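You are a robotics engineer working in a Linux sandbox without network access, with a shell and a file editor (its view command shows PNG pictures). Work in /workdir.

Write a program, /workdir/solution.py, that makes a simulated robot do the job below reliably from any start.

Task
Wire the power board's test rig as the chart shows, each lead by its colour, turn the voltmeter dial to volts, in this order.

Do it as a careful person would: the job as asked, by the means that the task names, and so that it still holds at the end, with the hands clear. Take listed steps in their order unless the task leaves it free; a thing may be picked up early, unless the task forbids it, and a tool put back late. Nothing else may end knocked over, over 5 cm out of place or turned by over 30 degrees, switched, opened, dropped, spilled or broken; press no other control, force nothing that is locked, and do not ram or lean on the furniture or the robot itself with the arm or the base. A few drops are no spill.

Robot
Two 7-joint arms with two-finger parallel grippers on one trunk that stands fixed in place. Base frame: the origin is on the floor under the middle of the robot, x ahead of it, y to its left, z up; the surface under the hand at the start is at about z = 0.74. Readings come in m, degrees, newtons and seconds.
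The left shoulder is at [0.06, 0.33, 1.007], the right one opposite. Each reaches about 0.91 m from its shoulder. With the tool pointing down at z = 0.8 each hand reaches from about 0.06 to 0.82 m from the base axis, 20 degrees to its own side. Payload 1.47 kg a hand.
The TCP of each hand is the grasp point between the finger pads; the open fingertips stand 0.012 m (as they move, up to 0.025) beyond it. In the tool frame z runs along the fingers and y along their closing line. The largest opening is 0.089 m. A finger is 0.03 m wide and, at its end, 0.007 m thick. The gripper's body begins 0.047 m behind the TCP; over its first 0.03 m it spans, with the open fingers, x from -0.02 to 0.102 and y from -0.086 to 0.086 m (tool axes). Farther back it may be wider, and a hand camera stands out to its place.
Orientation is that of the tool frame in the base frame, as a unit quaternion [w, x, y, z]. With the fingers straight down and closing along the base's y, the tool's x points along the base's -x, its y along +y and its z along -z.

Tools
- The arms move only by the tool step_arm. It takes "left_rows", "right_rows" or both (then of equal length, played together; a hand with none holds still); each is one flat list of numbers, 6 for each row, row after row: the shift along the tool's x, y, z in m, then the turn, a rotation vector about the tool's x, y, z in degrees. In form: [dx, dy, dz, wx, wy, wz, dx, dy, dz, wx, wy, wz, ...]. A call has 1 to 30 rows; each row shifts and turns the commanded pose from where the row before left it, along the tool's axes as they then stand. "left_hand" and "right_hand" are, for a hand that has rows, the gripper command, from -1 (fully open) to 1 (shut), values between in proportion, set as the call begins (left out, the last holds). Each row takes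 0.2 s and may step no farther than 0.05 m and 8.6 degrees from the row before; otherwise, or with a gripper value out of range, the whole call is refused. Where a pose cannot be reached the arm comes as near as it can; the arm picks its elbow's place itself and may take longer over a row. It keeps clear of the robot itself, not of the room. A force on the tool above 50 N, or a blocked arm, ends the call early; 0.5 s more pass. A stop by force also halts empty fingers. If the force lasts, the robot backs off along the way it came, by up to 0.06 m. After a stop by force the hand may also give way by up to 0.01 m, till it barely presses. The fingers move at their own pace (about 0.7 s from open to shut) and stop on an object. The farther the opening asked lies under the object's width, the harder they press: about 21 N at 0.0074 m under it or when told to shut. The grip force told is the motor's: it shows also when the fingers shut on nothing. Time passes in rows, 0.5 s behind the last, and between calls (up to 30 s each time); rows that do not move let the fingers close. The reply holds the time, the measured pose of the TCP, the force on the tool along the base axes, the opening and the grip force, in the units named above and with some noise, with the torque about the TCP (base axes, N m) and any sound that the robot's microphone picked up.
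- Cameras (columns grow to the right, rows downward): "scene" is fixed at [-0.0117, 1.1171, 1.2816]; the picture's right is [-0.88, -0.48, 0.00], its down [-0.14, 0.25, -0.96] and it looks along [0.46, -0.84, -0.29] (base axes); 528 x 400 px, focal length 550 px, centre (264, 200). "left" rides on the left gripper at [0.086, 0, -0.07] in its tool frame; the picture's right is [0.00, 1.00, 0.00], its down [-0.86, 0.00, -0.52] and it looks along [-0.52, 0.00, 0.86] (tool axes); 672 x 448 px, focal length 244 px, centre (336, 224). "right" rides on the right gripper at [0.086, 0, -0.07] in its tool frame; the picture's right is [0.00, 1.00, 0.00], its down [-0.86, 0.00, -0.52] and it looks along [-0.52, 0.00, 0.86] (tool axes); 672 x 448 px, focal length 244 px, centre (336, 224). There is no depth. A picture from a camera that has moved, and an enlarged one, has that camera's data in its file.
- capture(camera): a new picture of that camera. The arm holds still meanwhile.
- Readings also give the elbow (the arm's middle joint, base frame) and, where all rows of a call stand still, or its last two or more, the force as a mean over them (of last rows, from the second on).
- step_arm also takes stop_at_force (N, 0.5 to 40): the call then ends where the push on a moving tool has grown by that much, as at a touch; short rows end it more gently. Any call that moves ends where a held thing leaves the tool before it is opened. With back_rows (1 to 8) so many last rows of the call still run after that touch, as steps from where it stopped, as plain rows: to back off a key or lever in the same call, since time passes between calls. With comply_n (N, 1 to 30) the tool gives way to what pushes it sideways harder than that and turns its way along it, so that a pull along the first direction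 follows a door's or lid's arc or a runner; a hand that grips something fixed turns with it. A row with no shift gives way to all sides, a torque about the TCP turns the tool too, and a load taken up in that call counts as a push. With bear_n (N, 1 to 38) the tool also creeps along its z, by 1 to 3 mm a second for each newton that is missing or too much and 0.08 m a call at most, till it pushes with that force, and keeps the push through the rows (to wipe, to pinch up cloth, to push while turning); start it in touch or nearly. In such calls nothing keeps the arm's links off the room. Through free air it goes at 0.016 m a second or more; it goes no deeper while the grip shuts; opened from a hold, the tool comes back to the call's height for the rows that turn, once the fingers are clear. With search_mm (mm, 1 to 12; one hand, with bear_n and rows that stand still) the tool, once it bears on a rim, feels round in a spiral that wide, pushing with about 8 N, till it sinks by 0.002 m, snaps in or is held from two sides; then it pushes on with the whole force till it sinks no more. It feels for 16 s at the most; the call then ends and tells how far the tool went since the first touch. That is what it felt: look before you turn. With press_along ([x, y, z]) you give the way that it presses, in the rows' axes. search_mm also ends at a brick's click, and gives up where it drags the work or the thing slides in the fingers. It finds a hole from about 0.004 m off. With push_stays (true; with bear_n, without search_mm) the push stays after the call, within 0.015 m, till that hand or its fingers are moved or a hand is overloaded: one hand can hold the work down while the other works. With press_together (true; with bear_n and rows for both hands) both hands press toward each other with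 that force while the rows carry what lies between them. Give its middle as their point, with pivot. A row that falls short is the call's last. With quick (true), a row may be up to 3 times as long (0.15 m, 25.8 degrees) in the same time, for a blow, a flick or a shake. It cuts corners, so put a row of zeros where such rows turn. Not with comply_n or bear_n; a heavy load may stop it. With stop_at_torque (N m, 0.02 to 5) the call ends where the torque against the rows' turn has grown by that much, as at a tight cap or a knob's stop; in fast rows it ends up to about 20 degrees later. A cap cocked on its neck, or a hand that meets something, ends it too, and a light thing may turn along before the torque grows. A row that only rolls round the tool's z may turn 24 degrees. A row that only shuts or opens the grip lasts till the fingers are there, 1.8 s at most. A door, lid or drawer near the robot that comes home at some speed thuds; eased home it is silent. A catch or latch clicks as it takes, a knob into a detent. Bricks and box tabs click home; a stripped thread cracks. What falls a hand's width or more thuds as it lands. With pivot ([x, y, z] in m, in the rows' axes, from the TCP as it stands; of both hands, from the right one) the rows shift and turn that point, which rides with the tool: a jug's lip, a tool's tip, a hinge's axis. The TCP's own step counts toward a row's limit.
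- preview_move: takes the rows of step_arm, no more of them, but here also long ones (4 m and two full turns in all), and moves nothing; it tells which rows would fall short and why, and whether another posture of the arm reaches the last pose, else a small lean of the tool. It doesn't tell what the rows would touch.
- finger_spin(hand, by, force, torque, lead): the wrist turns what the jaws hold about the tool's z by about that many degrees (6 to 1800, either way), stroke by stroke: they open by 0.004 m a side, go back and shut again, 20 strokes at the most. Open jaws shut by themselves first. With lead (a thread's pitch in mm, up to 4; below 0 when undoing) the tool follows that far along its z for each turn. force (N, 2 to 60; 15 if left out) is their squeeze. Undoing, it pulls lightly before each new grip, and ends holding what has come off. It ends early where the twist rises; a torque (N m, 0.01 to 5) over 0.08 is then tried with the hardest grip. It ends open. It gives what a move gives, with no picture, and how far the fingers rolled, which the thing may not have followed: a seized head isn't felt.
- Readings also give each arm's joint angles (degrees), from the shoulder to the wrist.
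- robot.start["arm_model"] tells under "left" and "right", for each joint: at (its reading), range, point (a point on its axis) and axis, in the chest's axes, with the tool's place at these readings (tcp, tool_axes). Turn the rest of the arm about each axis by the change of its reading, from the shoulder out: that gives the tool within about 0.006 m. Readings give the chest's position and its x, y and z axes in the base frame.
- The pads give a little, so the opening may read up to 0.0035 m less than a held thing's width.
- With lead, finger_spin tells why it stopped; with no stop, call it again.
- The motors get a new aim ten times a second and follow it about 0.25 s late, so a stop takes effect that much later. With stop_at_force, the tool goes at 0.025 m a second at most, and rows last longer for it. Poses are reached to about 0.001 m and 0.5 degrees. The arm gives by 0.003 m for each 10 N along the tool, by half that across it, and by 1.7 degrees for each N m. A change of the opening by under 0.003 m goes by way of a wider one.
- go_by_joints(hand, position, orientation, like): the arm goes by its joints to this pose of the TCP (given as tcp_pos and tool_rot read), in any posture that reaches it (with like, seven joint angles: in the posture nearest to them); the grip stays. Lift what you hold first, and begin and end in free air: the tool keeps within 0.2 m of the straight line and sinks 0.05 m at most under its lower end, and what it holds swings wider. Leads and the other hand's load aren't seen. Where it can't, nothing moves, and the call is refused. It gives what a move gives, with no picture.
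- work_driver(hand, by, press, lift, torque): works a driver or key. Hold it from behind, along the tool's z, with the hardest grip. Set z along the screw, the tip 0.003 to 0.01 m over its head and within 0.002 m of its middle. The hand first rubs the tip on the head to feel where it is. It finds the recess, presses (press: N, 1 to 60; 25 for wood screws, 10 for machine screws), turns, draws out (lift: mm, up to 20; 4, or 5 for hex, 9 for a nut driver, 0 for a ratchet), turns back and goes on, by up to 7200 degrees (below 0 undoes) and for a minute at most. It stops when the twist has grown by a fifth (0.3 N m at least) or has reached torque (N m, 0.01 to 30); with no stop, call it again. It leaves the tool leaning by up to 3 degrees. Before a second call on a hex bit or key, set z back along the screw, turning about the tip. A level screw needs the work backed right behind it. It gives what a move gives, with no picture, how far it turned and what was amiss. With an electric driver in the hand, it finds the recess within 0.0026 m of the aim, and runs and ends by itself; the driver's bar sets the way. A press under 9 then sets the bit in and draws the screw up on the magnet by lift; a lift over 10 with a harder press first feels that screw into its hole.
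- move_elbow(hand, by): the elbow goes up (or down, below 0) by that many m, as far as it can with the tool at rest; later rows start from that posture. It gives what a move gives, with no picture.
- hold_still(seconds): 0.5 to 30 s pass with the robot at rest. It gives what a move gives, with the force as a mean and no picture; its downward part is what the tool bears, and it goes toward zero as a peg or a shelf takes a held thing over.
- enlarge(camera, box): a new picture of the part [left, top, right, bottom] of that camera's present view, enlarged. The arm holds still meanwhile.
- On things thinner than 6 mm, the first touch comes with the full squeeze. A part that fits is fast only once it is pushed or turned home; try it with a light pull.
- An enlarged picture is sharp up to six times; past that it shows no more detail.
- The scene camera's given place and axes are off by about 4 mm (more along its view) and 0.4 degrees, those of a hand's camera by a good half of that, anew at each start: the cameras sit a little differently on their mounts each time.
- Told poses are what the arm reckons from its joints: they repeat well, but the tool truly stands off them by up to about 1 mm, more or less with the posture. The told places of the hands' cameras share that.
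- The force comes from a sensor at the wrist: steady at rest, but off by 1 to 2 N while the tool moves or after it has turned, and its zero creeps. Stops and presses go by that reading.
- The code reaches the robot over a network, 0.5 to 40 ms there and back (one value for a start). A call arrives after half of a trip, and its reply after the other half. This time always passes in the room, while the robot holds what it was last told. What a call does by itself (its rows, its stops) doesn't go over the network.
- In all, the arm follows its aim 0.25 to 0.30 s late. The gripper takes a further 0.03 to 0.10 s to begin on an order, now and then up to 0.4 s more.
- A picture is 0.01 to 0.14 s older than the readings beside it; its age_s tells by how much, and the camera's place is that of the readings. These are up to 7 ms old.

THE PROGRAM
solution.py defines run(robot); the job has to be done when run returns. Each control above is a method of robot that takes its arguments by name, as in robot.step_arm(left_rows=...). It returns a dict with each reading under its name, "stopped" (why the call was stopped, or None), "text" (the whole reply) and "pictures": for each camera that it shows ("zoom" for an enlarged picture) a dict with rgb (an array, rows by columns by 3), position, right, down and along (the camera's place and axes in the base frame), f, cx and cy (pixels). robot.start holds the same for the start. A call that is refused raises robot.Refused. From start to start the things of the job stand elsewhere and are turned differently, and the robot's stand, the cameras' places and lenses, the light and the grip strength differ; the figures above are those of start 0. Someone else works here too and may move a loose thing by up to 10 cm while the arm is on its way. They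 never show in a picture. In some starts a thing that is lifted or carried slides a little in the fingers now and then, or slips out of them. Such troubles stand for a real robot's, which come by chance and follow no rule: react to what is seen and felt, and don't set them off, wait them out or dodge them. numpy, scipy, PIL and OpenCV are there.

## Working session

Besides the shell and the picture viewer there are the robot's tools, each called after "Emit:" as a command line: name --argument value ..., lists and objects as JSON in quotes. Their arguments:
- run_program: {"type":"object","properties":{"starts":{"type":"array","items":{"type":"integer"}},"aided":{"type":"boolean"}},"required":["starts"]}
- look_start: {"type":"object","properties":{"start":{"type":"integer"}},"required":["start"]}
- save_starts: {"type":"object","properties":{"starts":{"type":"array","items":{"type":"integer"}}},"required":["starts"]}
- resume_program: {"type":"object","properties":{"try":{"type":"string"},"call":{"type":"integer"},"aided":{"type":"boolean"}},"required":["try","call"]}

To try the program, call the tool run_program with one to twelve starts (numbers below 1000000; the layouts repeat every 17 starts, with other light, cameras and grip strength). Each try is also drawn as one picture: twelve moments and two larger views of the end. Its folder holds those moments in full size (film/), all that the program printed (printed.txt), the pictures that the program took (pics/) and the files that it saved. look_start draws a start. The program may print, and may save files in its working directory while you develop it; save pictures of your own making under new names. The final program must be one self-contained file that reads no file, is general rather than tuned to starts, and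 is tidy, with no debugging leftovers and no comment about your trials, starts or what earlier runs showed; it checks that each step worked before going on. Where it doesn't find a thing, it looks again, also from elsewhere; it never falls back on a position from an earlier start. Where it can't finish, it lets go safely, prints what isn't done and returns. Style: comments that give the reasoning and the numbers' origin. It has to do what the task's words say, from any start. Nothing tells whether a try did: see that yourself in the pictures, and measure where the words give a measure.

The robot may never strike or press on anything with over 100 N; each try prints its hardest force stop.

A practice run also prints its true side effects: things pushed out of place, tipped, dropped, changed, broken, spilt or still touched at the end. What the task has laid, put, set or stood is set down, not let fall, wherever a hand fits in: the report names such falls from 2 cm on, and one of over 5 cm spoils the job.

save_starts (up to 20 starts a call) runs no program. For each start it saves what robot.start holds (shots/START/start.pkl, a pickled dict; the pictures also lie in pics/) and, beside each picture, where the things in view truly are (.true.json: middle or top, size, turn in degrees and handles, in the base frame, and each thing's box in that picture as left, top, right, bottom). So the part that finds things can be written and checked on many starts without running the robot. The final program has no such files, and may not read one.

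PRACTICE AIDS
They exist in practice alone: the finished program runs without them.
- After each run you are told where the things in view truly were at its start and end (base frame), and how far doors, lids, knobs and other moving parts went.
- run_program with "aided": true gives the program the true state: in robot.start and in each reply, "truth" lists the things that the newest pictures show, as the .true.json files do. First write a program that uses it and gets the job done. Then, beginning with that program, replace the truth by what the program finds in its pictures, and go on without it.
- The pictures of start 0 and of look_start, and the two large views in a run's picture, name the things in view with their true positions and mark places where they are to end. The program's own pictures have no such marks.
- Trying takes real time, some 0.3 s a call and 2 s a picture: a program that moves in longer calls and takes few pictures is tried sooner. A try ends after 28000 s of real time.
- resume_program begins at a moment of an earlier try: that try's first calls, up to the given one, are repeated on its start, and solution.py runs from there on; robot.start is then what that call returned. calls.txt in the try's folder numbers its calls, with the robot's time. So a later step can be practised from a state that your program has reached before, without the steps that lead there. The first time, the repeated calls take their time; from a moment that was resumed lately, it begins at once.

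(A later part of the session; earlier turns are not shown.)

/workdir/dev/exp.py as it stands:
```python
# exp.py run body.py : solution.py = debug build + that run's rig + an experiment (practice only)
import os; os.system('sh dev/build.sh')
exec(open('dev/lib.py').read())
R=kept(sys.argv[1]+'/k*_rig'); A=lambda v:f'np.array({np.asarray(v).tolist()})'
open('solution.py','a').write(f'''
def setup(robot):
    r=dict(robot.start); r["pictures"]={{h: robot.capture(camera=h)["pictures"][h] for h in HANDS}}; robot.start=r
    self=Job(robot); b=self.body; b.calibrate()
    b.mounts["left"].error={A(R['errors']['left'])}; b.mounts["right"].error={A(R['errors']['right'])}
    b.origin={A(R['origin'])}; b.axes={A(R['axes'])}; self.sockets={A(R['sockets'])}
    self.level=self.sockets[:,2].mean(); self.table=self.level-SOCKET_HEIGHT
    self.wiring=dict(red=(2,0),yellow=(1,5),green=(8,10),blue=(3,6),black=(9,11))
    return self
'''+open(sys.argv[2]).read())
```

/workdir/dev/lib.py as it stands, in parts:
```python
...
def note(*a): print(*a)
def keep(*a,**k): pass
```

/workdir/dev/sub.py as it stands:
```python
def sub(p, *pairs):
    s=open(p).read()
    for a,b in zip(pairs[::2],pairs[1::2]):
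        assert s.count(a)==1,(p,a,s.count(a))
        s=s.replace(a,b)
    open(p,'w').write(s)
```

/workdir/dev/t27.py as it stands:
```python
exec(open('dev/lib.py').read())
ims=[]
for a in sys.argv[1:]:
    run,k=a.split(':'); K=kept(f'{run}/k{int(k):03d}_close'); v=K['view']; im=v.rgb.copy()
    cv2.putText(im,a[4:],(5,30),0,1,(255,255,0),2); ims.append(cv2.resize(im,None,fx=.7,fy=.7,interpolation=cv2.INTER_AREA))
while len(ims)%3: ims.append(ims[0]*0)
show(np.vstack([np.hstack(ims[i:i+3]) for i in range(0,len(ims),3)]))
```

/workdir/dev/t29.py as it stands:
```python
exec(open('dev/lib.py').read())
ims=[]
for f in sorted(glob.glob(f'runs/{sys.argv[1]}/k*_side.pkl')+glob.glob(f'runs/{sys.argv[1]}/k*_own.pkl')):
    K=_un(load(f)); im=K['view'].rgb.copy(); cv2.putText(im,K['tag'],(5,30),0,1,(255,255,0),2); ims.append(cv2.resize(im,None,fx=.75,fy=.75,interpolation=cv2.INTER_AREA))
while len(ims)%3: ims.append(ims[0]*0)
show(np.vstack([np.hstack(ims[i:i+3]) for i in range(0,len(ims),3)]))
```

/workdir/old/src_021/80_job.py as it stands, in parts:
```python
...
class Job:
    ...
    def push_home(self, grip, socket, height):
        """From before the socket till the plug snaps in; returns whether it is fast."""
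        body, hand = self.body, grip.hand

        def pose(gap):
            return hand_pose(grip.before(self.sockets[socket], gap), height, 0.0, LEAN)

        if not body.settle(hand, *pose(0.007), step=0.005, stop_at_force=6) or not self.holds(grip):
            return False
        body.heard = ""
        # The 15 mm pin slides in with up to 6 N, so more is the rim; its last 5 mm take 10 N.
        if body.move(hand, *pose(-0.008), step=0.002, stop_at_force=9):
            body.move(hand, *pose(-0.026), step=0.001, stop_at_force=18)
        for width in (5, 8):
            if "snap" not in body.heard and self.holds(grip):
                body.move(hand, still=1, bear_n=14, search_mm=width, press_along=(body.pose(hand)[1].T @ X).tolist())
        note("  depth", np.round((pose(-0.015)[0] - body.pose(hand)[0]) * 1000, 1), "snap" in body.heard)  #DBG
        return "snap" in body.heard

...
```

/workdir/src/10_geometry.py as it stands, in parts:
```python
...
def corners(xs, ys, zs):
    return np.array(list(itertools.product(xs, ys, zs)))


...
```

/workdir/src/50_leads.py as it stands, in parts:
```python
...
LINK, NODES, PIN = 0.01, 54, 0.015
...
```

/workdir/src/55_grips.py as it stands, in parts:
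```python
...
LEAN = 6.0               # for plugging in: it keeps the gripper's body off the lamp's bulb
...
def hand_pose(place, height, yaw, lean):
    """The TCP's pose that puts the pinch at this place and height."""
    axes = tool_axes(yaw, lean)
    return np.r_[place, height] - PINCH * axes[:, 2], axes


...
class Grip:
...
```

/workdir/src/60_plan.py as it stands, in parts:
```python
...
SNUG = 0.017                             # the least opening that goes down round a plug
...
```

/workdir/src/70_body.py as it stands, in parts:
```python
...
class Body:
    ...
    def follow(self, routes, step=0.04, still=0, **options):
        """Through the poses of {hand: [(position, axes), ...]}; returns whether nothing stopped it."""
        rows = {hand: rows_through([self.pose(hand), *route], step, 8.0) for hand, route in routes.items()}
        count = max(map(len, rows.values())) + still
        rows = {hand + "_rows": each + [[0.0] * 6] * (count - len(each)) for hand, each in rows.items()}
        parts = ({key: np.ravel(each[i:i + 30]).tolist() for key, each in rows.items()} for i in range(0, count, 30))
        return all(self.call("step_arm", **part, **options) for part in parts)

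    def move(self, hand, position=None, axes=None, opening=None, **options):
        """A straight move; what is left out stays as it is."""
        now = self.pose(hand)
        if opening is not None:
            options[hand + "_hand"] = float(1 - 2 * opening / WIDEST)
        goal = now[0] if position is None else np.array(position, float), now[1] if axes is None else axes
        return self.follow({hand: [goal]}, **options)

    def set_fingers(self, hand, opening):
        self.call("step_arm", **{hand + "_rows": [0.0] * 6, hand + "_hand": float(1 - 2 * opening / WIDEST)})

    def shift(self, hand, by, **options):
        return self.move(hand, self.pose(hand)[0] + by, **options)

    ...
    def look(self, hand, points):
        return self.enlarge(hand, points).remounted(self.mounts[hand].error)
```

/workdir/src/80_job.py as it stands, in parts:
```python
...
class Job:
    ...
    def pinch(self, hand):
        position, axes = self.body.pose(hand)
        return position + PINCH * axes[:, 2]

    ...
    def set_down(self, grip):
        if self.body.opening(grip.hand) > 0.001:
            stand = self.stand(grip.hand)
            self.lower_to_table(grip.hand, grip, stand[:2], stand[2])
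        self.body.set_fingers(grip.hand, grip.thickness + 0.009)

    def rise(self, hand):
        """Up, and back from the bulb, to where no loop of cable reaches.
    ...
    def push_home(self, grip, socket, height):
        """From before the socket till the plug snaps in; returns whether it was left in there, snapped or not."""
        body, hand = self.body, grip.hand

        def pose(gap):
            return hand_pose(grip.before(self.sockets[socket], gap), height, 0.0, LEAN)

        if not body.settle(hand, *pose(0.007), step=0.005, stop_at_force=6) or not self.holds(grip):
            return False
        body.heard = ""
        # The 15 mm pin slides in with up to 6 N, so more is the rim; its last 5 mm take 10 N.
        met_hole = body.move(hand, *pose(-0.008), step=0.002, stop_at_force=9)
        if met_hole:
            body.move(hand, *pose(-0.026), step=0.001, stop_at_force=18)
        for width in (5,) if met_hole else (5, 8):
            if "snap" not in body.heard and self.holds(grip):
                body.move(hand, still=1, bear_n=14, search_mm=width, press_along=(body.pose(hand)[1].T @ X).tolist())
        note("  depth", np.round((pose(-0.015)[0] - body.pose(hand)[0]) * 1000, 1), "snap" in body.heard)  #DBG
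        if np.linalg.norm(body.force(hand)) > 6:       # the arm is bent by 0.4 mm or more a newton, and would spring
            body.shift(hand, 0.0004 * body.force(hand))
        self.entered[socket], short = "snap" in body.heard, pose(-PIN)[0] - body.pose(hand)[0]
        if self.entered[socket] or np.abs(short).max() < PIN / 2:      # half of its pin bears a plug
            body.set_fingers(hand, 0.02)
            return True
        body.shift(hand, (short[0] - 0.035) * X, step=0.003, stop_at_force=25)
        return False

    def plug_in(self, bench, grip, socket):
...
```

Emit:
run_program --starts '[70,55,87,89,28,38]'

```text
start 70: the program ran to its end; ended at 912 s after 402 calls; force stops 0; side effects: none; picture: runs/027_start70/film.png
truly, at the start (base frame, m): red test lead middle [0.33, 0.173, 0.743]; red test plug middle [0.463, 0.183, 0.746], turned 83.0 degrees; red test plug middle [0.448, 0.131, 0.746], turned 85.0 degrees; yellow test lead middle [0.295, 0.355, 0.743]; yellow test plug middle [0.424, 0.333, 0.746], turned 68.0 degrees; yellow test plug middle [0.403, 0.281, 0.746], turned 68.0 degrees; blue test lead middle [0.399, -0.089, 0.743]; blue test plug middle [0.522, -0.135, 0.746], turned 57.0 degrees; blue test plug middle [0.492, -0.182, 0.746], turned 57.0 degrees; green test lead middle [0.385, 0.077, 0.744]; green test plug middle [0.505, 0.026, 0.746], turned 54.0 degrees; green test plug middle [0.473, -0.02, 0.746], turned 54.0 degrees; black test lead middle [0.277, -0.212, 0.743]; black test plug middle [0.39, -0.149, 0.746], turned 107.0 degrees; black test plug middle [0.407, -0.202, 0.746], turned 107.0 degrees; voltmeter dial middle [0.585, -0.285, 0.848], turned to 0.0 degrees (shut 0.0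, open 120.0)
truly, at the end (base frame, m): red test lead middle [0.439, 0.267, 0.765]; red test plug middle [0.533, 0.241, 0.782], turned 90.0 degrees; red test plug middle [0.533, 0.376, 0.782], turned 90.0 degrees; yellow test lead middle [0.426, 0.195, 0.762]; yellow test plug middle [0.533, 0.324, 0.782], turned 90.0 degrees; yellow test plug middle [0.533, 0.067, 0.782], turned 90.0 degrees; blue test lead middle [0.456, 0.129, 0.761]; blue test plug middle [0.533, 0.195, 0.782], turned 90.0 degrees; blue test plug middle [0.533, 0.021, 0.782], turned 90.0 degrees; green test lead middle [0.432, -0.144, 0.767]; green test plug middle [0.533, -0.071, 0.782], turned 91.0 degrees; green test plug middle [0.533, -0.208, 0.782], turned 90.0 degrees; black test lead middle [0.411, -0.191, 0.76]; black test plug middle [0.533, -0.117, 0.782], turned 90.0 degrees; black test plug middle [0.533, -0.26, 0.782], turned 90.0 degrees; voltmeter dial middle [0.585, -0.285, 0.848], turned to 60.1 degrees (shut 0.0, open 120.0)
truly, parts that move: voltmeter dial turns from 0 (shut) to 120 (open) degrees: 0 at the start, 0 to 60.1 on the way, 60.1 at the end
All five leads are wired as the chart shows, and the dial is at VOLTS.

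start 55: the program ran to its end; ended at 1098 s after 470 calls; force stops 0; side effects: none; picture: runs/027_start55/film.png
truly, at the start (base frame, m): red test lead middle [0.337, 0.085, 0.743]; red test plug middle [0.457, 0.139, 0.746], turned 102.0 degrees; red test plug middle [0.467, 0.083, 0.746], turned 99.0 degrees; yellow test lead middle [0.315, 0.359, 0.743]; yellow test plug middle [0.445, 0.346, 0.746], turned 72.0 degrees; yellow test plug middle [0.428, 0.292, 0.746], turned 72.0 degrees; blue test lead middle [0.336, -0.231, 0.743]; blue test plug middle [0.429, -0.139, 0.746], turned 122.0 degrees; blue test plug middle [0.459, -0.187, 0.746], turned 120.0 degrees; green test lead middle [0.34, 0.005, 0.743]; green test plug middle [0.471, -0.002, 0.746], turned 78.0 degrees; green test plug middle [0.455, -0.056, 0.746], turned 76.0 degrees; black test lead middle [0.368, -0.241, 0.745]; black test plug middle [0.488, -0.294, 0.746], turned 54.0 degrees; black test plug middle [0.454, -0.339, 0.746], turned 53.0 degrees; voltmeter dial middle [0.585, -0.285, 0.848], turned to 0.0 degrees (shut 0.0, open 120.0)
truly, at the end (base frame, m): red test lead middle [0.448, 0.254, 0.763]; red test plug middle [0.533, 0.376, 0.782], turned 90.0 degrees; red test plug middle [0.533, 0.241, 0.782], turned 90.0 degrees; yellow test lead middle [0.426, 0.2, 0.759]; yellow test plug middle [0.533, 0.324, 0.782], turned 90.0 degrees; yellow test plug middle [0.533, 0.067, 0.782], turned 90.0 degrees; blue test lead middle [0.464, 0.052, 0.771]; blue test plug middle [0.533, 0.021, 0.782], turned 90.0 degrees; blue test plug middle [0.533, 0.195, 0.782], turned 90.0 degrees; green test lead middle [0.428, -0.124, 0.759]; green test plug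 middle [0.533, -0.208, 0.782], turned -91.0 degrees; green test plug middle [0.533, -0.071, 0.782], turned -90.0 degrees; black test lead middle [0.48, -0.122, 0.763]; black test plug middle [0.533, -0.26, 0.782], turned 90.0 degrees; black test plug middle [0.533, -0.117, 0.782], turned 90.0 degrees; voltmeter dial middle [0.585, -0.285, 0.848], turned to 60.1 degrees (shut 0.0, open 120.0)
truly, parts that move: voltmeter dial turns from 0 (shut) to 120 (open) degrees: 0 at the start, 0 to 60.1 on the way, 60.1 at the end
All five leads are wired as the chart shows, and the dial is at VOLTS.

start 87: the program ran to its end; ended at 1492 s after 671 calls; force stops 0; side effects: none; picture: runs/027_start87/film.png
truly, at the start (base frame, m): red test lead middle [0.33, 0.173, 0.743]; red test plug middle [0.463, 0.183, 0.746], turned 83.0 degrees; red test plug middle [0.448, 0.131, 0.746], turned 85.0 degrees; yellow test lead middle [0.295, 0.355, 0.743]; yellow test plug middle [0.424, 0.333, 0.746], turned 68.0 degrees; yellow test plug middle [0.403, 0.281, 0.746], turned 68.0 degrees; blue test lead middle [0.399, -0.089, 0.743]; blue test plug middle [0.522, -0.135, 0.746], turned 57.0 degrees; blue test plug middle [0.492, -0.182, 0.746], turned 57.0 degrees; green test lead middle [0.385, 0.077, 0.744]; green test plug middle [0.505, 0.026, 0.746], turned 54.0 degrees; green test plug middle [0.473, -0.02, 0.746], turned 54.0 degrees; black test lead middle [0.277, -0.212, 0.743]; black test plug middle [0.39, -0.149, 0.746], turned 107.0 degrees; black test plug middle [0.407, -0.202, 0.746], turned 107.0 degrees; voltmeter dial middle [0.585, -0.285, 0.848], turned to 0.0 degrees (shut 0.0, open 120.0)
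truly, at the end (base frame, m): red test lead middle [0.439, 0.269, 0.765]; red test plug middle [0.533, 0.241, 0.782], turned 90.0 degrees; red test plug middle [0.533, 0.376, 0.782], turned 90.0 degrees; yellow test lead middle [0.431, 0.195, 0.76]; yellow test plug middle [0.533, 0.324, 0.782], turned 90.0 degrees; yellow test plug middle [0.533, 0.067, 0.782], turned 90.0 degrees; blue test lead middle [0.454, 0.123, 0.76]; blue test plug middle [0.533, 0.195, 0.782], turned 90.0 degrees; blue test plug middle [0.533, 0.021, 0.782], turned 90.0 degrees; green test lead middle [0.497, -0.198, 0.802]; green test plug middle [0.533, -0.071, 0.782], turned 91.0 degrees; green test plug middle [0.532, -0.208, 0.782], turned -90.0 degrees; black test lead middle [0.411, -0.19, 0.761]; black test plug middle [0.533, -0.117, 0.782], turned 90.0 degrees; black test plug middle [0.533, -0.26, 0.782], turned 90.0 degrees; voltmeter dial middle [0.585, -0.285, 0.848], turned to 59.9 degrees (shut 0.0, open 120.0)
truly, parts that move: voltmeter dial turns from 0 (shut) to 120 (open) degrees: 0 at the start, 0 to 59.9 on the way, 59.9 at the end
All five leads are wired as the chart shows, and the dial is at VOLTS.

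start 89: the program ran to its end; ended at 897 s after 395 calls; force stops 0; side effects: none; picture: runs/027_start89/film.png
truly, at the start (base frame, m): red test lead middle [0.337, 0.085, 0.743]; red test plug middle [0.457, 0.139, 0.746], turned 102.0 degrees; red test plug middle [0.467, 0.083, 0.746], turned 99.0 degrees; yellow test lead middle [0.315, 0.359, 0.743]; yellow test plug middle [0.445, 0.346, 0.746], turned 72.0 degrees; yellow test plug middle [0.428, 0.292, 0.746], turned 72.0 degrees; blue test lead middle [0.336, -0.231, 0.743]; blue test plug middle [0.429, -0.139, 0.746], turned 122.0 degrees; blue test plug middle [0.459, -0.187, 0.746], turned 120.0 degrees; green test lead middle [0.34, 0.005, 0.743]; green test plug middle [0.471, -0.002, 0.746], turned 78.0 degrees; green test plug middle [0.455, -0.056, 0.746], turned 76.0 degrees; black test lead middle [0.368, -0.241, 0.745]; black test plug middle [0.488, -0.294, 0.746], turned 54.0 degrees; black test plug middle [0.454, -0.339, 0.746], turned 53.0 degrees; voltmeter dial middle [0.585, -0.285, 0.848], turned to 0.0 degrees (shut 0.0, open 120.0)
truly, at the end (base frame, m): red test lead middle [0.44, 0.27, 0.76]; red test plug middle [0.533, 0.376, 0.782], turned 90.0 degrees; red test plug middle [0.533, 0.241, 0.782], turned 90.0 degrees; yellow test lead middle [0.426, 0.2, 0.757]; yellow test plug middle [0.533, 0.324, 0.782], turned 90.0 degrees; yellow test plug middle [0.533, 0.067, 0.782], turned 90.0 degrees; blue test lead middle [0.463, 0.052, 0.769]; blue test plug middle [0.533, 0.021, 0.782], turned 90.0 degrees; blue test plug middle [0.533, 0.195, 0.782], turned 90.0 degrees; green test lead middle [0.465, -0.109, 0.768]; green test plug middle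 [0.533, -0.208, 0.782], turned -90.0 degrees; green test plug middle [0.533, -0.071, 0.782], turned -90.0 degrees; black test lead middle [0.475, -0.125, 0.762]; black test plug middle [0.533, -0.26, 0.782], turned 90.0 degrees; black test plug middle [0.533, -0.117, 0.782], turned 90.0 degrees; voltmeter dial middle [0.585, -0.285, 0.848], turned to 61.1 degrees (shut 0.0, open 120.0)
truly, parts that move: voltmeter dial turns from 0 (shut) to 120 (open) degrees: 0 at the start, 0 to 61.1 on the way, 61.1 at the end
All five leads are wired as the chart shows, and the dial is at VOLTS.

start 28: the program ran to its end; ended at 980 s after 437 calls; force stops 0; side effects: none; picture: runs/027_start28/film.png
truly, at the start (base frame, m): red test lead middle [0.369, -0.074, 0.743]; red test plug middle [0.468, 0.011, 0.746], turned 118.0 degrees; red test plug middle [0.494, -0.039, 0.746], turned 118.0 degrees; yellow test lead middle [0.413, 0.041, 0.743]; yellow test plug middle [0.527, 0.104, 0.746], turned 106.0 degrees; yellow test plug middle [0.543, 0.05, 0.746], turned 106.0 degrees; blue test lead middle [0.442, -0.217, 0.743]; blue test plug middle [0.566, -0.166, 0.746], turned 105.0 degrees; blue test plug middle [0.565, -0.208, 0.746], turned 108.0 degrees; green test lead middle [0.452, -0.087, 0.743]; green test plug middle [0.575, -0.045, 0.746], turned 97.0 degrees; green test plug middle [0.582, -0.101, 0.746], turned 97.0 degrees; black test lead middle [0.45, -0.296, 0.743]; black test plug middle [0.578, -0.258, 0.746], turned 101.0 degrees; black test plug middle [0.575, -0.318, 0.746], turned 94.0 degrees; voltmeter dial middle [0.685, -0.385, 0.848], turned to 0.0 degrees (shut 0.0, open 120.0)
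truly, at the end (base frame, m): red test lead middle [0.511, 0.209, 0.761]; red test plug middle [0.633, 0.276, 0.782], turned 90.0 degrees; red test plug middle [0.633, 0.141, 0.782], turned 90.0 degrees; yellow test lead middle [0.548, 0.095, 0.763]; yellow test plug middle [0.633, -0.033, 0.782], turned 90.0 degrees; yellow test plug middle [0.633, 0.224, 0.782], turned 90.0 degrees; blue test lead middle [0.534, 0.004, 0.764]; blue test plug middle [0.633, 0.095, 0.782], turned -90.0 degrees; blue test plug middle [0.633, -0.079, 0.782], turned -90.0 degrees; green test lead middle [0.541, -0.208, 0.758]; green test plug middle [0.633, -0.171, 0.782], turned 90.0 degrees; green test plug middle [0.633, -0.308, 0.782], turned 90.0 degrees; black test lead middle [0.511, -0.291, 0.76]; black test plug middle [0.633, -0.217, 0.782], turned 90.0 degrees; black test plug middle [0.633, -0.36, 0.782], turned 90.0 degrees; voltmeter dial middle [0.685, -0.385, 0.848], turned to 59.3 degrees (shut 0.0, open 120.0)
truly, parts that move: voltmeter dial turns from 0 (shut) to 120 (open) degrees: 0 at the start, 0 to 59.3 on the way, 59.3 at the end
All five leads are wired as the chart shows, and the dial is at VOLTS.

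start 38: the program ran to its end; ended at 1060 s after 444 calls; force stops 0; side effects: none; picture: runs/027_start38/film.png
truly, at the start (base frame, m): red test lead middle [0.337, 0.084, 0.743]; red test plug middle [0.457, 0.138, 0.746], turned 102.0 degrees; red test plug middle [0.467, 0.083, 0.746], turned 99.0 degrees; yellow test lead middle [0.315, 0.359, 0.743]; yellow test plug middle [0.445, 0.346, 0.746], turned 72.0 degrees; yellow test plug middle [0.428, 0.292, 0.746], turned 72.0 degrees; blue test lead middle [0.336, -0.231, 0.743]; blue test plug middle [0.429, -0.139, 0.746], turned 122.0 degrees; blue test plug middle [0.459, -0.188, 0.746], turned 120.0 degrees; green test lead middle [0.34, 0.005, 0.743]; green test plug middle [0.471, -0.002, 0.746], turned 78.0 degrees; green test plug middle [0.454, -0.057, 0.746], turned 76.0 degrees; black test lead middle [0.368, -0.241, 0.745]; black test plug middle [0.488, -0.294, 0.746], turned 54.0 degrees; black test plug middle [0.454, -0.34, 0.746], turned 53.0 degrees; voltmeter dial middle [0.585, -0.285, 0.848], turned to 0.0 degrees (shut 0.0, open 120.0)
truly, at the end (base frame, m): red test lead middle [0.436, 0.276, 0.76]; red test plug middle [0.533, 0.376, 0.782], turned 90.0 degrees; red test plug middle [0.533, 0.241, 0.782], turned 90.0 degrees; yellow test lead middle [0.429, 0.207, 0.757]; yellow test plug middle [0.533, 0.324, 0.782], turned 90.0 degrees; yellow test plug middle [0.533, 0.067, 0.782], turned 90.0 degrees; blue test lead middle [0.477, 0.126, 0.768]; blue test plug middle [0.533, 0.195, 0.782], turned 89.0 degrees; blue test plug middle [0.533, 0.021, 0.782], turned 90.0 degrees; green test lead middle [0.47, -0.198, 0.774]; green test plug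 middle [0.533, -0.071, 0.782], turned 90.0 degrees; green test plug middle [0.533, -0.208, 0.782], turned -90.0 degrees; black test lead middle [0.497, -0.15, 0.765]; black test plug middle [0.533, -0.26, 0.782], turned 90.0 degrees; black test plug middle [0.533, -0.117, 0.782], turned 90.0 degrees; voltmeter dial middle [0.585, -0.285, 0.848], turned to 60.1 degrees (shut 0.0, open 120.0)
truly, parts that move: voltmeter dial turns from 0 (shut) to 120 (open) degrees: 0 at the start, 0 to 60.1 on the way, 60.1 at the end
All five leads are wired as the chart shows, and the dial is at VOLTS.
```

```bash
cd /workdir && export OMP_NUM_THREADS=1 && for s in 70 55 87 89 28 38; do echo "== $s: $(grep -c '^WIRE' runs/027_start$s/log.txt) wire, $(grep -c '^SHIFT' runs/027_start$s/log.txt) shift, $(grep -c '^DRAW' runs/027_start$s/log.txt) draw"; grep "FAIL\|False\|UNPLUG\|PULL\|left the tool" runs/027_start$s/log.txt | grep -v SURVEY | cut -c1-100; done; grep "^WIRE\|^SHIFT\|^DRAW\|FAIL\|depth\|^UNPLUG\|_survey" runs/027_start87/log.txt | tail -60 | cut -c1-90 | tr '\n' ';'
```

```text
== 70: 11 wire, 1 shift, 1 draw
== 55: 12 wire, 1 shift, 1 draw
  depth [ 7.1  1.3 -7. ] False
  depth [ 2.7 -1.7  0.1] False
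== 87: 22 wire, 6 shift, 4 draw
  FAIL not there or not free
  FAIL not there or not free
  FAIL not there or not free
  FAIL landed on something
  FAIL not there or not free
  FAIL not there or not free
  FAIL shift cut short
  PULL [ 2.4  0.6 -1.5]
  FAIL not there or not free
  FAIL shift cut short
  PULL [ 1.3  1.5 -1.3]
  FAIL not plugged in
  FAIL not plugged in
UNPLUG green 49.4 left [ -60. -103.] 0 [-300.   89.  -12.] 1.64
  PULL [-0.5  1.2 -2.3]
  PULL [ 0.5  1.3 -2.6]
  PULL [ 0.7  0.6 -2.3]
  PULL [ 0.6  0.2 -3.9]
  PULL [-0.1 -0.1 -0.2]
== 89: 10 wire, 0 shift, 2 draw
  FAIL shift cut short
  PULL [ 2.8  1.8 -2. ]
== 28: 12 wire, 2 shift, 1 draw
== 38: 13 wire, 2 shift, 1 draw
  FAIL out of reach
  PULL [ 0.6 -1.8 -1.1]
  depth [0.4 0.7 0.2] True;keep k030_survey;WIRE yellow 5 right [-0.125  0.205] -44 1.05;SHIFT yellow 11 left [-175.  258.] 133 [-272.  312.  163.] -0.67;keep k033_survey;WIRE blue 3 right [-0.09  -0.122] -62 0.18;  FAIL not there or not free;keep k036_survey;WIRE yellow 5 left [-0.21  0.28] -23 0.02;  depth [1.3 0.4 0.9] True;keep k039_survey;WIRE blue 3 right [-0.09  -0.122] -62 0.38;  FAIL not there or not free;keep k042_survey;WIRE blue 3 right [-0.091 -0.121] -62 0.88;SHIFT blue 11 right [-124.  -54.] -67 [-249.  -75.  -90.] -0.93;  FAIL landed on something;keep k045_survey;WIRE blue 3 right [-0.091 -0.123] -62 0.8;SHIFT blue 9 right [-114.  -75.] -61 [-228.  -94. -111.] -0.73;  FAIL not there or not free;keep k048_survey;WIRE blue 3 right [-0.09  -0.122] -62 0.72;SHIFT blue 7 right [-104.  -93.] -66 [-284. -194.  -96.] -0.52;  FAIL not there or not free;keep k051_survey;WIRE blue 3 right [-0.091 -0.121] -62 0.65;SHIFT blue 13 right [-133.  -35.] -62 [-289.   -2.  -77.] -0.78;keep k054_survey;WIRE blue 3 right [-0.272 -0.091] -135 0.06;  depth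 [ 3.3 -0.6  0.1] True;keep k057_survey;DRAW green 34 left [-80. -22.] 41 [-139. -135.   26.] 1.88;  FAIL shift cut short;keep k060_survey;DRAW green 37 right [-115.  -72.] -54 [ -95. -169.  -66.] 2.17;  FAIL not there or not free;keep k063_survey;DRAW green 30 right [-65. -67.] 1 [-131. -209.   26.] 1.49;  FAIL shift cut short;keep k066_survey;WIRE green 10 left [-0.14   0.019] 177 0.08;  FAIL not plugged in;keep k069_survey;WIRE green 10 left [-0.143  0.015] 159 0.34;  FAIL not plugged in;keep k072_survey;WIRE green 10 left [-0.146  0.013] 152 0.58;SHIFT green 8 right [-107.   -1.] -9 [-135.  -34.   18.] -0.41;keep k075_survey;UNPLUG green 49.4 left [ -60. -103.] 0 [-300.   89.  -12.] 1.64;keep k077_survey;WIRE green 8 left [-0.304  0.085] 6 0.02;  depth [-0.3  0.5  0.4] True;keep k080_survey;WIRE green 10 left [-0.223  0.002] 80 0.04;  depth [-0.3  0.6 -0.7] True;keep k083_survey;keep k084_survey;keep k087_survey;
```

```bash
cd /workdir && export OMP_NUM_THREADS=1 && python dev/seq.py 027_start87 5 87 0.37; grep -B14 -A42 "depth \[ 7.1  1.3" runs/027_start55/log.txt | grep -v "^keep\|plan" | sed -e 's/ j\[[^]]*\]//' | cut -c1-120
```

```text
  608.2 l [-210.8   14.8  129.2] yaw 63 F[-0.1, 0.0, -0.2] o23.6 
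  609.4 l [-212.1   13.7  130.4] yaw 63 F[0.7, -0.2, 0.0] o23.6 
  612.4 l [-212.6   15.3   79.3] yaw 64 F[0.3, 0.3, -0.4] o23.6 
  615.4 l [-212.7   15.    32.7] yaw 64 F[0.1, -0.2, 0.0] o23.6 
  617.9 l [-212.5   15.1   26.5] yaw 64 F[-0.6, -0.1, 0.5] o23.6 stopped in row 10 : changed by as much as was asked; th
  touch -0.8
  618.7 l [-212.4   15.1   26.5] yaw 64 F[-0.1, -0.1, 0.1] o23.6 
  619.6 l [-212.3   15.    26.6] yaw 64 F[0.0, -0.3, 0.1] o12.0 
  635.2 l [ -59.1 -240.4   74.6] yaw 0 F[0.0, 0.6, -0.2] o12.0 
  637.0 l [ -45.1 -239.5   62.4] yaw -0 F[0.2, -0.2, -0.2] o12.0 
  639.1 l [ -34.7 -241.2   61.5] yaw 0 F[-8.5, 1.9, 2.1] o12.0 
  642.4 l [ -34.5 -242.4   61.1] yaw -0 F[-1.0, 0.5, -0.6] o12.0 stopped in row 14 : changed by as much as was asked; th
  659.5 l [ -30.1 -241.1   69.5] yaw 0 F[-9.6, 0.3, -2.6] o12.0 the left tool went since the first touch: [0.0043, 0.002
  depth [ 7.1  1.3 -7. ] False
  660.3 l [ -30.4 -241.1   69.2] yaw 0 F[-5.2, -1.6, -2.0] o12.0 
  661.7 l [ -30.3 -241.1   69.3] yaw 0 F[-0.1, -0.1, -0.3] o19.6 
  662.9 l [ -25.8 -239.5   88.3] yaw 0 F[0.3, 0.0, 0.1] o19.6 
  663.9 l [ -25.9 -239.5   88.2] yaw 0 F[0.4, 0.3, -0.1] o31.6 
  666.2 l [ -45.6 -239.2  124.6] yaw 0 F[-0.5, -0.3, 0.2] o31.6 
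  671.2 l [ -55.  -238.6  234.1] yaw 0 F[0.1, 0.1, -0.1] o31.6 left hand out of reach, approached as far as the arm can:
  675.0 l [-191.2  210.   391.4] yaw -0 F[0.1, 0.2, 0.0] o31.6 
  675.0 r [-189.3 -210.2  390.5] yaw -0 F[0.3, 0.0, 0.2] o31.6 
SURVEY {'red': [2, 0], 'yellow': [1, 5], 'green': [8, 10], 'blue': [3, 6], 'black': [11]} [] 5
  679.0 l [-214.7  417.6  359.4] yaw -0 F[0.3, -0.1, 0.1] o31.6 
  679.0 r [ -53.6 -240.3  222.3] yaw 0 F[0.1, 0.0, 0.1] o31.6 
  683.6 r [ -53.4 -239.2  121.5] yaw -0 F[0.1, -0.1, 0.0] o21.6 
  686.1 r [ -39.  -239.    75.4] yaw -0 F[0.0, 0.0, -0.1] o21.6 
  687.8 r [ -32.1 -239.7   63.3] yaw -0 F[-0.2, 0.0, 0.1] o21.6 
  689.0 r [ -32.1 -239.6   63.5] yaw -0 F[-0.4, 0.0, 0.8] o0.0 
  690.4 r [ -32.1 -239.7   63.5] yaw -0 F[-0.1, 0.1, 0.0] o20.0 
  691.6 r [ -31.9 -239.4   79.4] yaw -0 F[0.4, 0.0, -0.3] o20.0 
  692.6 r [ -32.  -239.4   79.4] yaw -0 F[0.3, 0.2, -0.4] o32.0 
  694.8 r [ -44.1 -239.   119.5] yaw -0 F[0.0, 0.2, -0.1] o32.0 
  702.6 r [ -59.1 -237.7  301.3] yaw -0 F[-0.2, 0.1, 0.0] o32.0 
  704.2 l [-169.6  300.   391.1] yaw -0 F[0.8, -0.1, -0.1] o31.6 
  704.2 r [-169.5 -300.3  391.5] yaw -0 F[0.1, 0.0, 0.0] o32.0 
SURVEY {'red': [2, 0], 'yellow': [1, 5], 'green': [8], 'blue': [3, 6], 'black': [11]} [] 5
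WIRE green 10 right [-0.042 -0.233] 3 0.1
  708.5 l [-215.   418.2  360.1] yaw -0 F[0.1, -0.2, 0.2] o31.6 
  708.5 r [ -44.5 -233.2  199.2] yaw 3 F[-0.3, 0.0, 0.2] o32.0 
  709.9 r [ -43.4 -232.9  129.6] yaw 3 F[-0.1, 0.1, 0.4] o24.0 
  711.1 r [ -45.  -233.8  129.7] yaw 3 F[0.1, 0.1, 0.2] o24.0 
  712.3 r [ -43.2 -233.5  129.7] yaw 3 F[-0.1, 0.0, 0.0] o24.0 
  715.1 r [ -44.  -233.7   79.9] yaw 4 F[0.2, 0.2, 0.2] o28.0 
  718.1 r [ -44.3 -233.4   33.4] yaw 4 F[-0.1, -0.2, -0.1] o28.0 
  720.6 r [ -44.2 -232.8   27. ] yaw 4 F[0.0, -0.1, 0.2] o28.0 stopped in row 10 : changed by as much as was asked; the 
  touch -0.3
  721.4 r [ -44.2 -232.8   27.1] yaw 4 F[-0.1, -0.1, 0.0] o28.0 
  722.3 r [ -44.2 -233.1   27.2] yaw 4 F[-0.3, 0.2, 0.1] o12.0 
  730.2 r [ -63.8 -240.9   73.6] yaw -0 F[0.0, 0.0, -0.1] o12.0 
  732.0 r [ -51.3 -238.8   63.6] yaw -0 F[0.0, -0.1, 0.1] o12.0 
```

View /tmp/a.png

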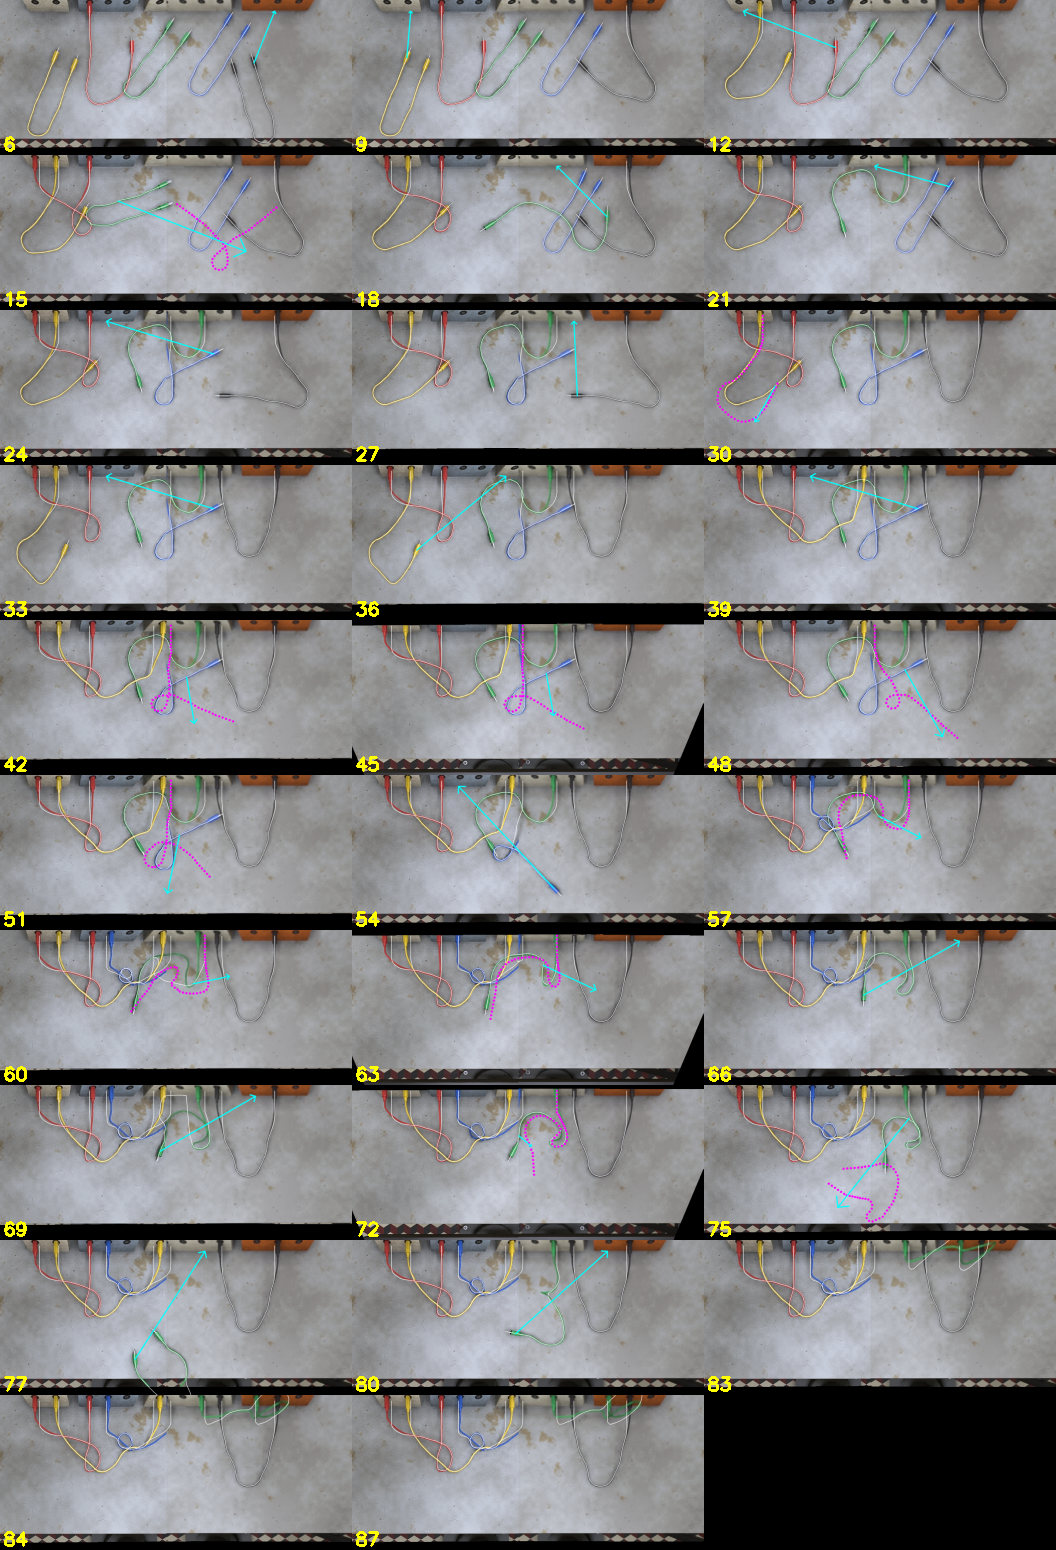

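```bash
cd /workdir && export OMP_NUM_THREADS=1 && cat > /tmp/ed.py <<'E'
exec(open('dev/sub.py').read())
sub('src/80_job.py',
'''        met_hole = body.move(hand, *pose(-0.008), step=0.002, stop_at_force=9)
        if met_hole:
            body.move(hand, *pose(-0.026), step=0.001, stop_at_force=18)
        for width in (5,) if met_hole else (5, 8):
''','''        if body.move(hand, *pose(-0.008), step=0.002, stop_at_force=9):
            body.move(hand, *pose(-0.026), step=0.001, stop_at_force=18)
        for width in (5, 8):
''',
'''        if self.entered[socket] or np.abs(short).max() < PIN / 2:      # half of its pin bears a plug
            body.set_fingers(hand, 0.02)
            return True
        body.shift(hand, (short[0] - 0.035) * X, step=0.003, stop_at_force=25)
        return False
''','''        # Within 5 mm of its place, two thirds of the pin are in and bear the plug. Else it has tipped in the
        # fingers, and going back onto the socket's line rights it.
        if self.entered[socket] or max(short[0], *np.abs(short[1:])) < 0.005:
            body.set_fingers(hand, 0.02)
            return True
        body.follow({hand: [pose(short[0] - PIN), pose(0.02)]}, step=0.003, stop_at_force=25)
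        return False
''')
E
python /tmp/ed.py; grep -E " 637.0 s" runs/027_start55/calls.txt; cat > dev/e3.py <<'E'
def run(robot):
    j=setup(robot); b=j.body; h="left"; p=j.pinch(h); K=int(np.abs(j.sockets[:,1]-p[1]).argmin())
    def own(tag):
        p=j.pinch(h); v=b.look(h, p+corners([-.03,.045],[-.02,.02],[0])); keep("own",view=v,tag=tag)
    g=Grip(None,4.2,h,0,p[:2],0.0,LEAN,SNUG); own("before")
    g.node=float(np.clip(round((-p[0]-.007)*100,1),3.6,4.2)); note(g.node)
    ok=j.push_home(g,K,p[2]); note("left in",ok,j.entered); own("after")
    if not ok:
        b.move(h,*hand_pose([-.2,-.1],p[2]+.011,0,LEAN),step=.02,stop_at_force=3.5); own("back"); j.set_down(g); own("down")
        b.shift(h,.03*Z); own("up")
    j.rise(h)
E
python dev/exp.py 027_start55 dev/e3.py
```

```text
266 637.0 s step_arm
1858 solution.py
```

Emit:
resume_program --try "027_start55" --call 266

```text
start 55: the program ran to its end; ended at 706 s after 21 calls; force stops 0; side effects: none; picture: runs/028_start55/film.png
truly, at the start (base frame, m): red test lead middle [0.337, 0.085, 0.743]; red test plug middle [0.457, 0.139, 0.746], turned 102.0 degrees; red test plug middle [0.467, 0.083, 0.746], turned 99.0 degrees; yellow test lead middle [0.315, 0.359, 0.743]; yellow test plug middle [0.445, 0.346, 0.746], turned 72.0 degrees; yellow test plug middle [0.428, 0.292, 0.746], turned 72.0 degrees; blue test lead middle [0.336, -0.231, 0.743]; blue test plug middle [0.429, -0.139, 0.746], turned 122.0 degrees; blue test plug middle [0.459, -0.187, 0.746], turned 120.0 degrees; green test lead middle [0.34, 0.005, 0.743]; green test plug middle [0.471, -0.002, 0.746], turned 78.0 degrees; green test plug middle [0.455, -0.056, 0.746], turned 76.0 degrees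; black test lead middle [0.368, -0.241, 0.745]; black test plug middle [0.488, -0.294, 0.746], turned 54.0 degrees; black test plug middle [0.454, -0.339, 0.746], turned 53.0 degrees; voltmeter dial middle [0.585, -0.285, 0.848], turned to 0.0 degrees (shut 0.0, open 120.0)
truly, at the end (base frame, m): red test lead middle [0.449, 0.252, 0.764]; red test plug middle [0.533, 0.376, 0.782], turned 91.0 degrees; red test plug middle [0.533, 0.241, 0.782], turned 90.0 degrees; yellow test lead middle [0.425, 0.2, 0.759]; yellow test plug middle [0.532, 0.324, 0.782], turned 90.0 degrees; yellow test plug middle [0.533, 0.067, 0.782], turned 90.0 degrees; blue test lead middle [0.456, 0.059, 0.767]; blue test plug middle [0.533, 0.021, 0.782], turned 90.0 degrees; blue test plug middle [0.533, 0.195, 0.782], turned 90.0 degrees; green test lead middle [0.368, -0.108, 0.763]; green test plug middle [0.353, -0.066, 0.748], turned -39.0 degrees; green test plug middle [0.533, -0.071, 0.782], turned -90.0 degrees; black test lead middle [0.444, -0.113, 0.755]; black test plug middle [0.533, -0.26, 0.782], turned 89.0 degrees; black test plug middle [0.334, -0.124, 0.746], turned -23.0 degrees; voltmeter dial middle [0.585, -0.285, 0.848], turned to 0.0 degrees (shut 0.0, open 120.0)
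truly, parts that move: voltmeter dial turns from 0 (shut) to 120 (open) degrees: 0 at the start, 0 to 0 on the way, 0 at the end
```

```bash
cd /workdir && export OMP_NUM_THREADS=1; cat runs/028_start55/log.txt | grep -v keep | sed -e 's/ j\[[^]]*\]//' | cut -c1-130; python dev/t29.py 028_start55
```

```text
3.6
  639.3 l [ -45.3 -240.4   62.5] yaw 0 F[0.2, 0.2, -0.1] o12.0 
  642.0 l [ -35.2 -240.2   61.5] yaw -0 F[-1.6, 0.2, -0.4] o12.0 stopped in row 8 : changed by as much as was asked; the commanded
  657.5 l [ -29.2 -239.8   69.5] yaw -1 F[-0.9, -0.7, -0.8] o12.0 the left tool went since the first touch: [0.0059, 0.0004, 0.007
  674.4 l [ -27.5 -239.9   71.9] yaw -3 F[-3.4, -2.9, 0.4] o12.0 left hand out of reach, approached as far as the arm can: row 2 (
  depth [ 4.5  0.1 -9.5] False
  678.0 l [ -55.9 -239.1   61.7] yaw 0 F[-0.2, 0.1, -0.2] o12.0 
left in False {10: False}
  686.7 l [-202.9  -99.7   73.2] yaw 0 F[0.2, -0.3, -0.1] o12.0 
  689.4 l [-202.7 -100.    33.4] yaw 0 F[-0.3, 0.0, -0.3] o12.0 
  691.7 l [-202.1 -100.3   28.1] yaw 0 F[0.2, 0.6, 1.5] o12.0 stopped in row 9 : changed by as much as was asked; the commanded po
  touch 0.8
  692.6 l [-202.2 -100.    28.1] yaw 0 F[0.3, 0.4, 0.9] o20.4 
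  693.5 l [-201.9  -99.3   57.6] yaw 0 F[0.5, 0.1, 0.0] o20.8 
  694.7 l [-202.4  -99.7   74.1] yaw 0 F[0.2, -0.1, 0.1] o20.8 
  695.7 l [-202.3  -99.7   74.2] yaw 0 F[0.3, -0.1, 0.1] o31.6 
  697.8 l [-203.2 -100.3  112.9] yaw 0 F[-0.2, 0.0, 0.1] o31.6 
  705.8 l [-203.6 -100.2  300.6] yaw 0 F[0.3, -0.6, -0.2] o31.6 
```

View /tmp/a.png

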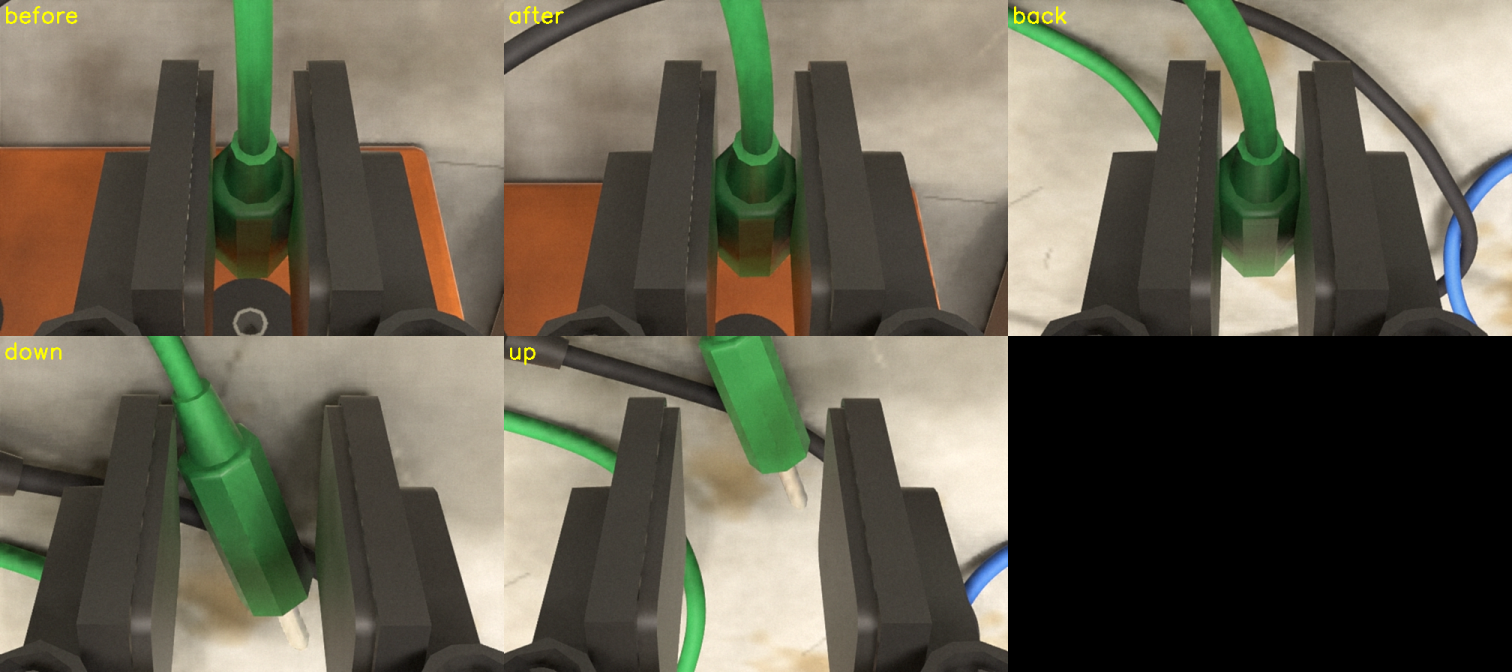

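```bash
cd /workdir && export OMP_NUM_THREADS=1; grep -n "keep.*close\|depth \[ 7.1\|^WIRE\|^SHIFT\|^DRAW" runs/027_start55/log.txt | tail -22 | cut -c1-70 | tr '\n' ';'; K=$(grep -B16 "depth \[ 7.1" runs/027_start55/log.txt | grep -o "k0[0-9]*_close" | cut -c3-4); echo $K; python dev/t27.py 027_start55:$K 021_start70:41 021_start70:47 021_start70:58 021_start70:64 021_start70:70
```

```text
108:WIRE black 11 right [-0.07  -0.317] -35 0.03;114:keep k015_close;136:WIRE red 0 left [-0.07   0.126] -39 0.1;142:keep k018_close;165:DRAW green 37 right [-159.  103.] -69 [-241. -293. -122.] 0.49;171:keep k021_close;194:WIRE blue 6 right [-0.133 -0.217] 36 0.03;200:keep k024_close;225:WIRE blue 3 right [-0.077 -0.249] 9 0.03;231:keep k027_close;254:WIRE green 8 right [-0.206 -0.228] 31 0.04;261:keep k030_close;285:WIRE green 10 left [-0.152 -0.005] 26 0.98;287:SHIFT green 7 left [-173.  -16.] 34 [-215.   -3.   30.] -0.55;293:keep k033_close;315:WIRE green 10 left [-0.21   0.016] 63 0.04;322:keep k036_close;334:  depth [ 7.1  1.3 -7. ] False;361:WIRE green 10 right [-0.042 -0.233] 3 0.1;368:keep k040_close;419:WIRE black 9 right [-0.217 -0.135] -118 0.05;424:keep k044_close;36
```

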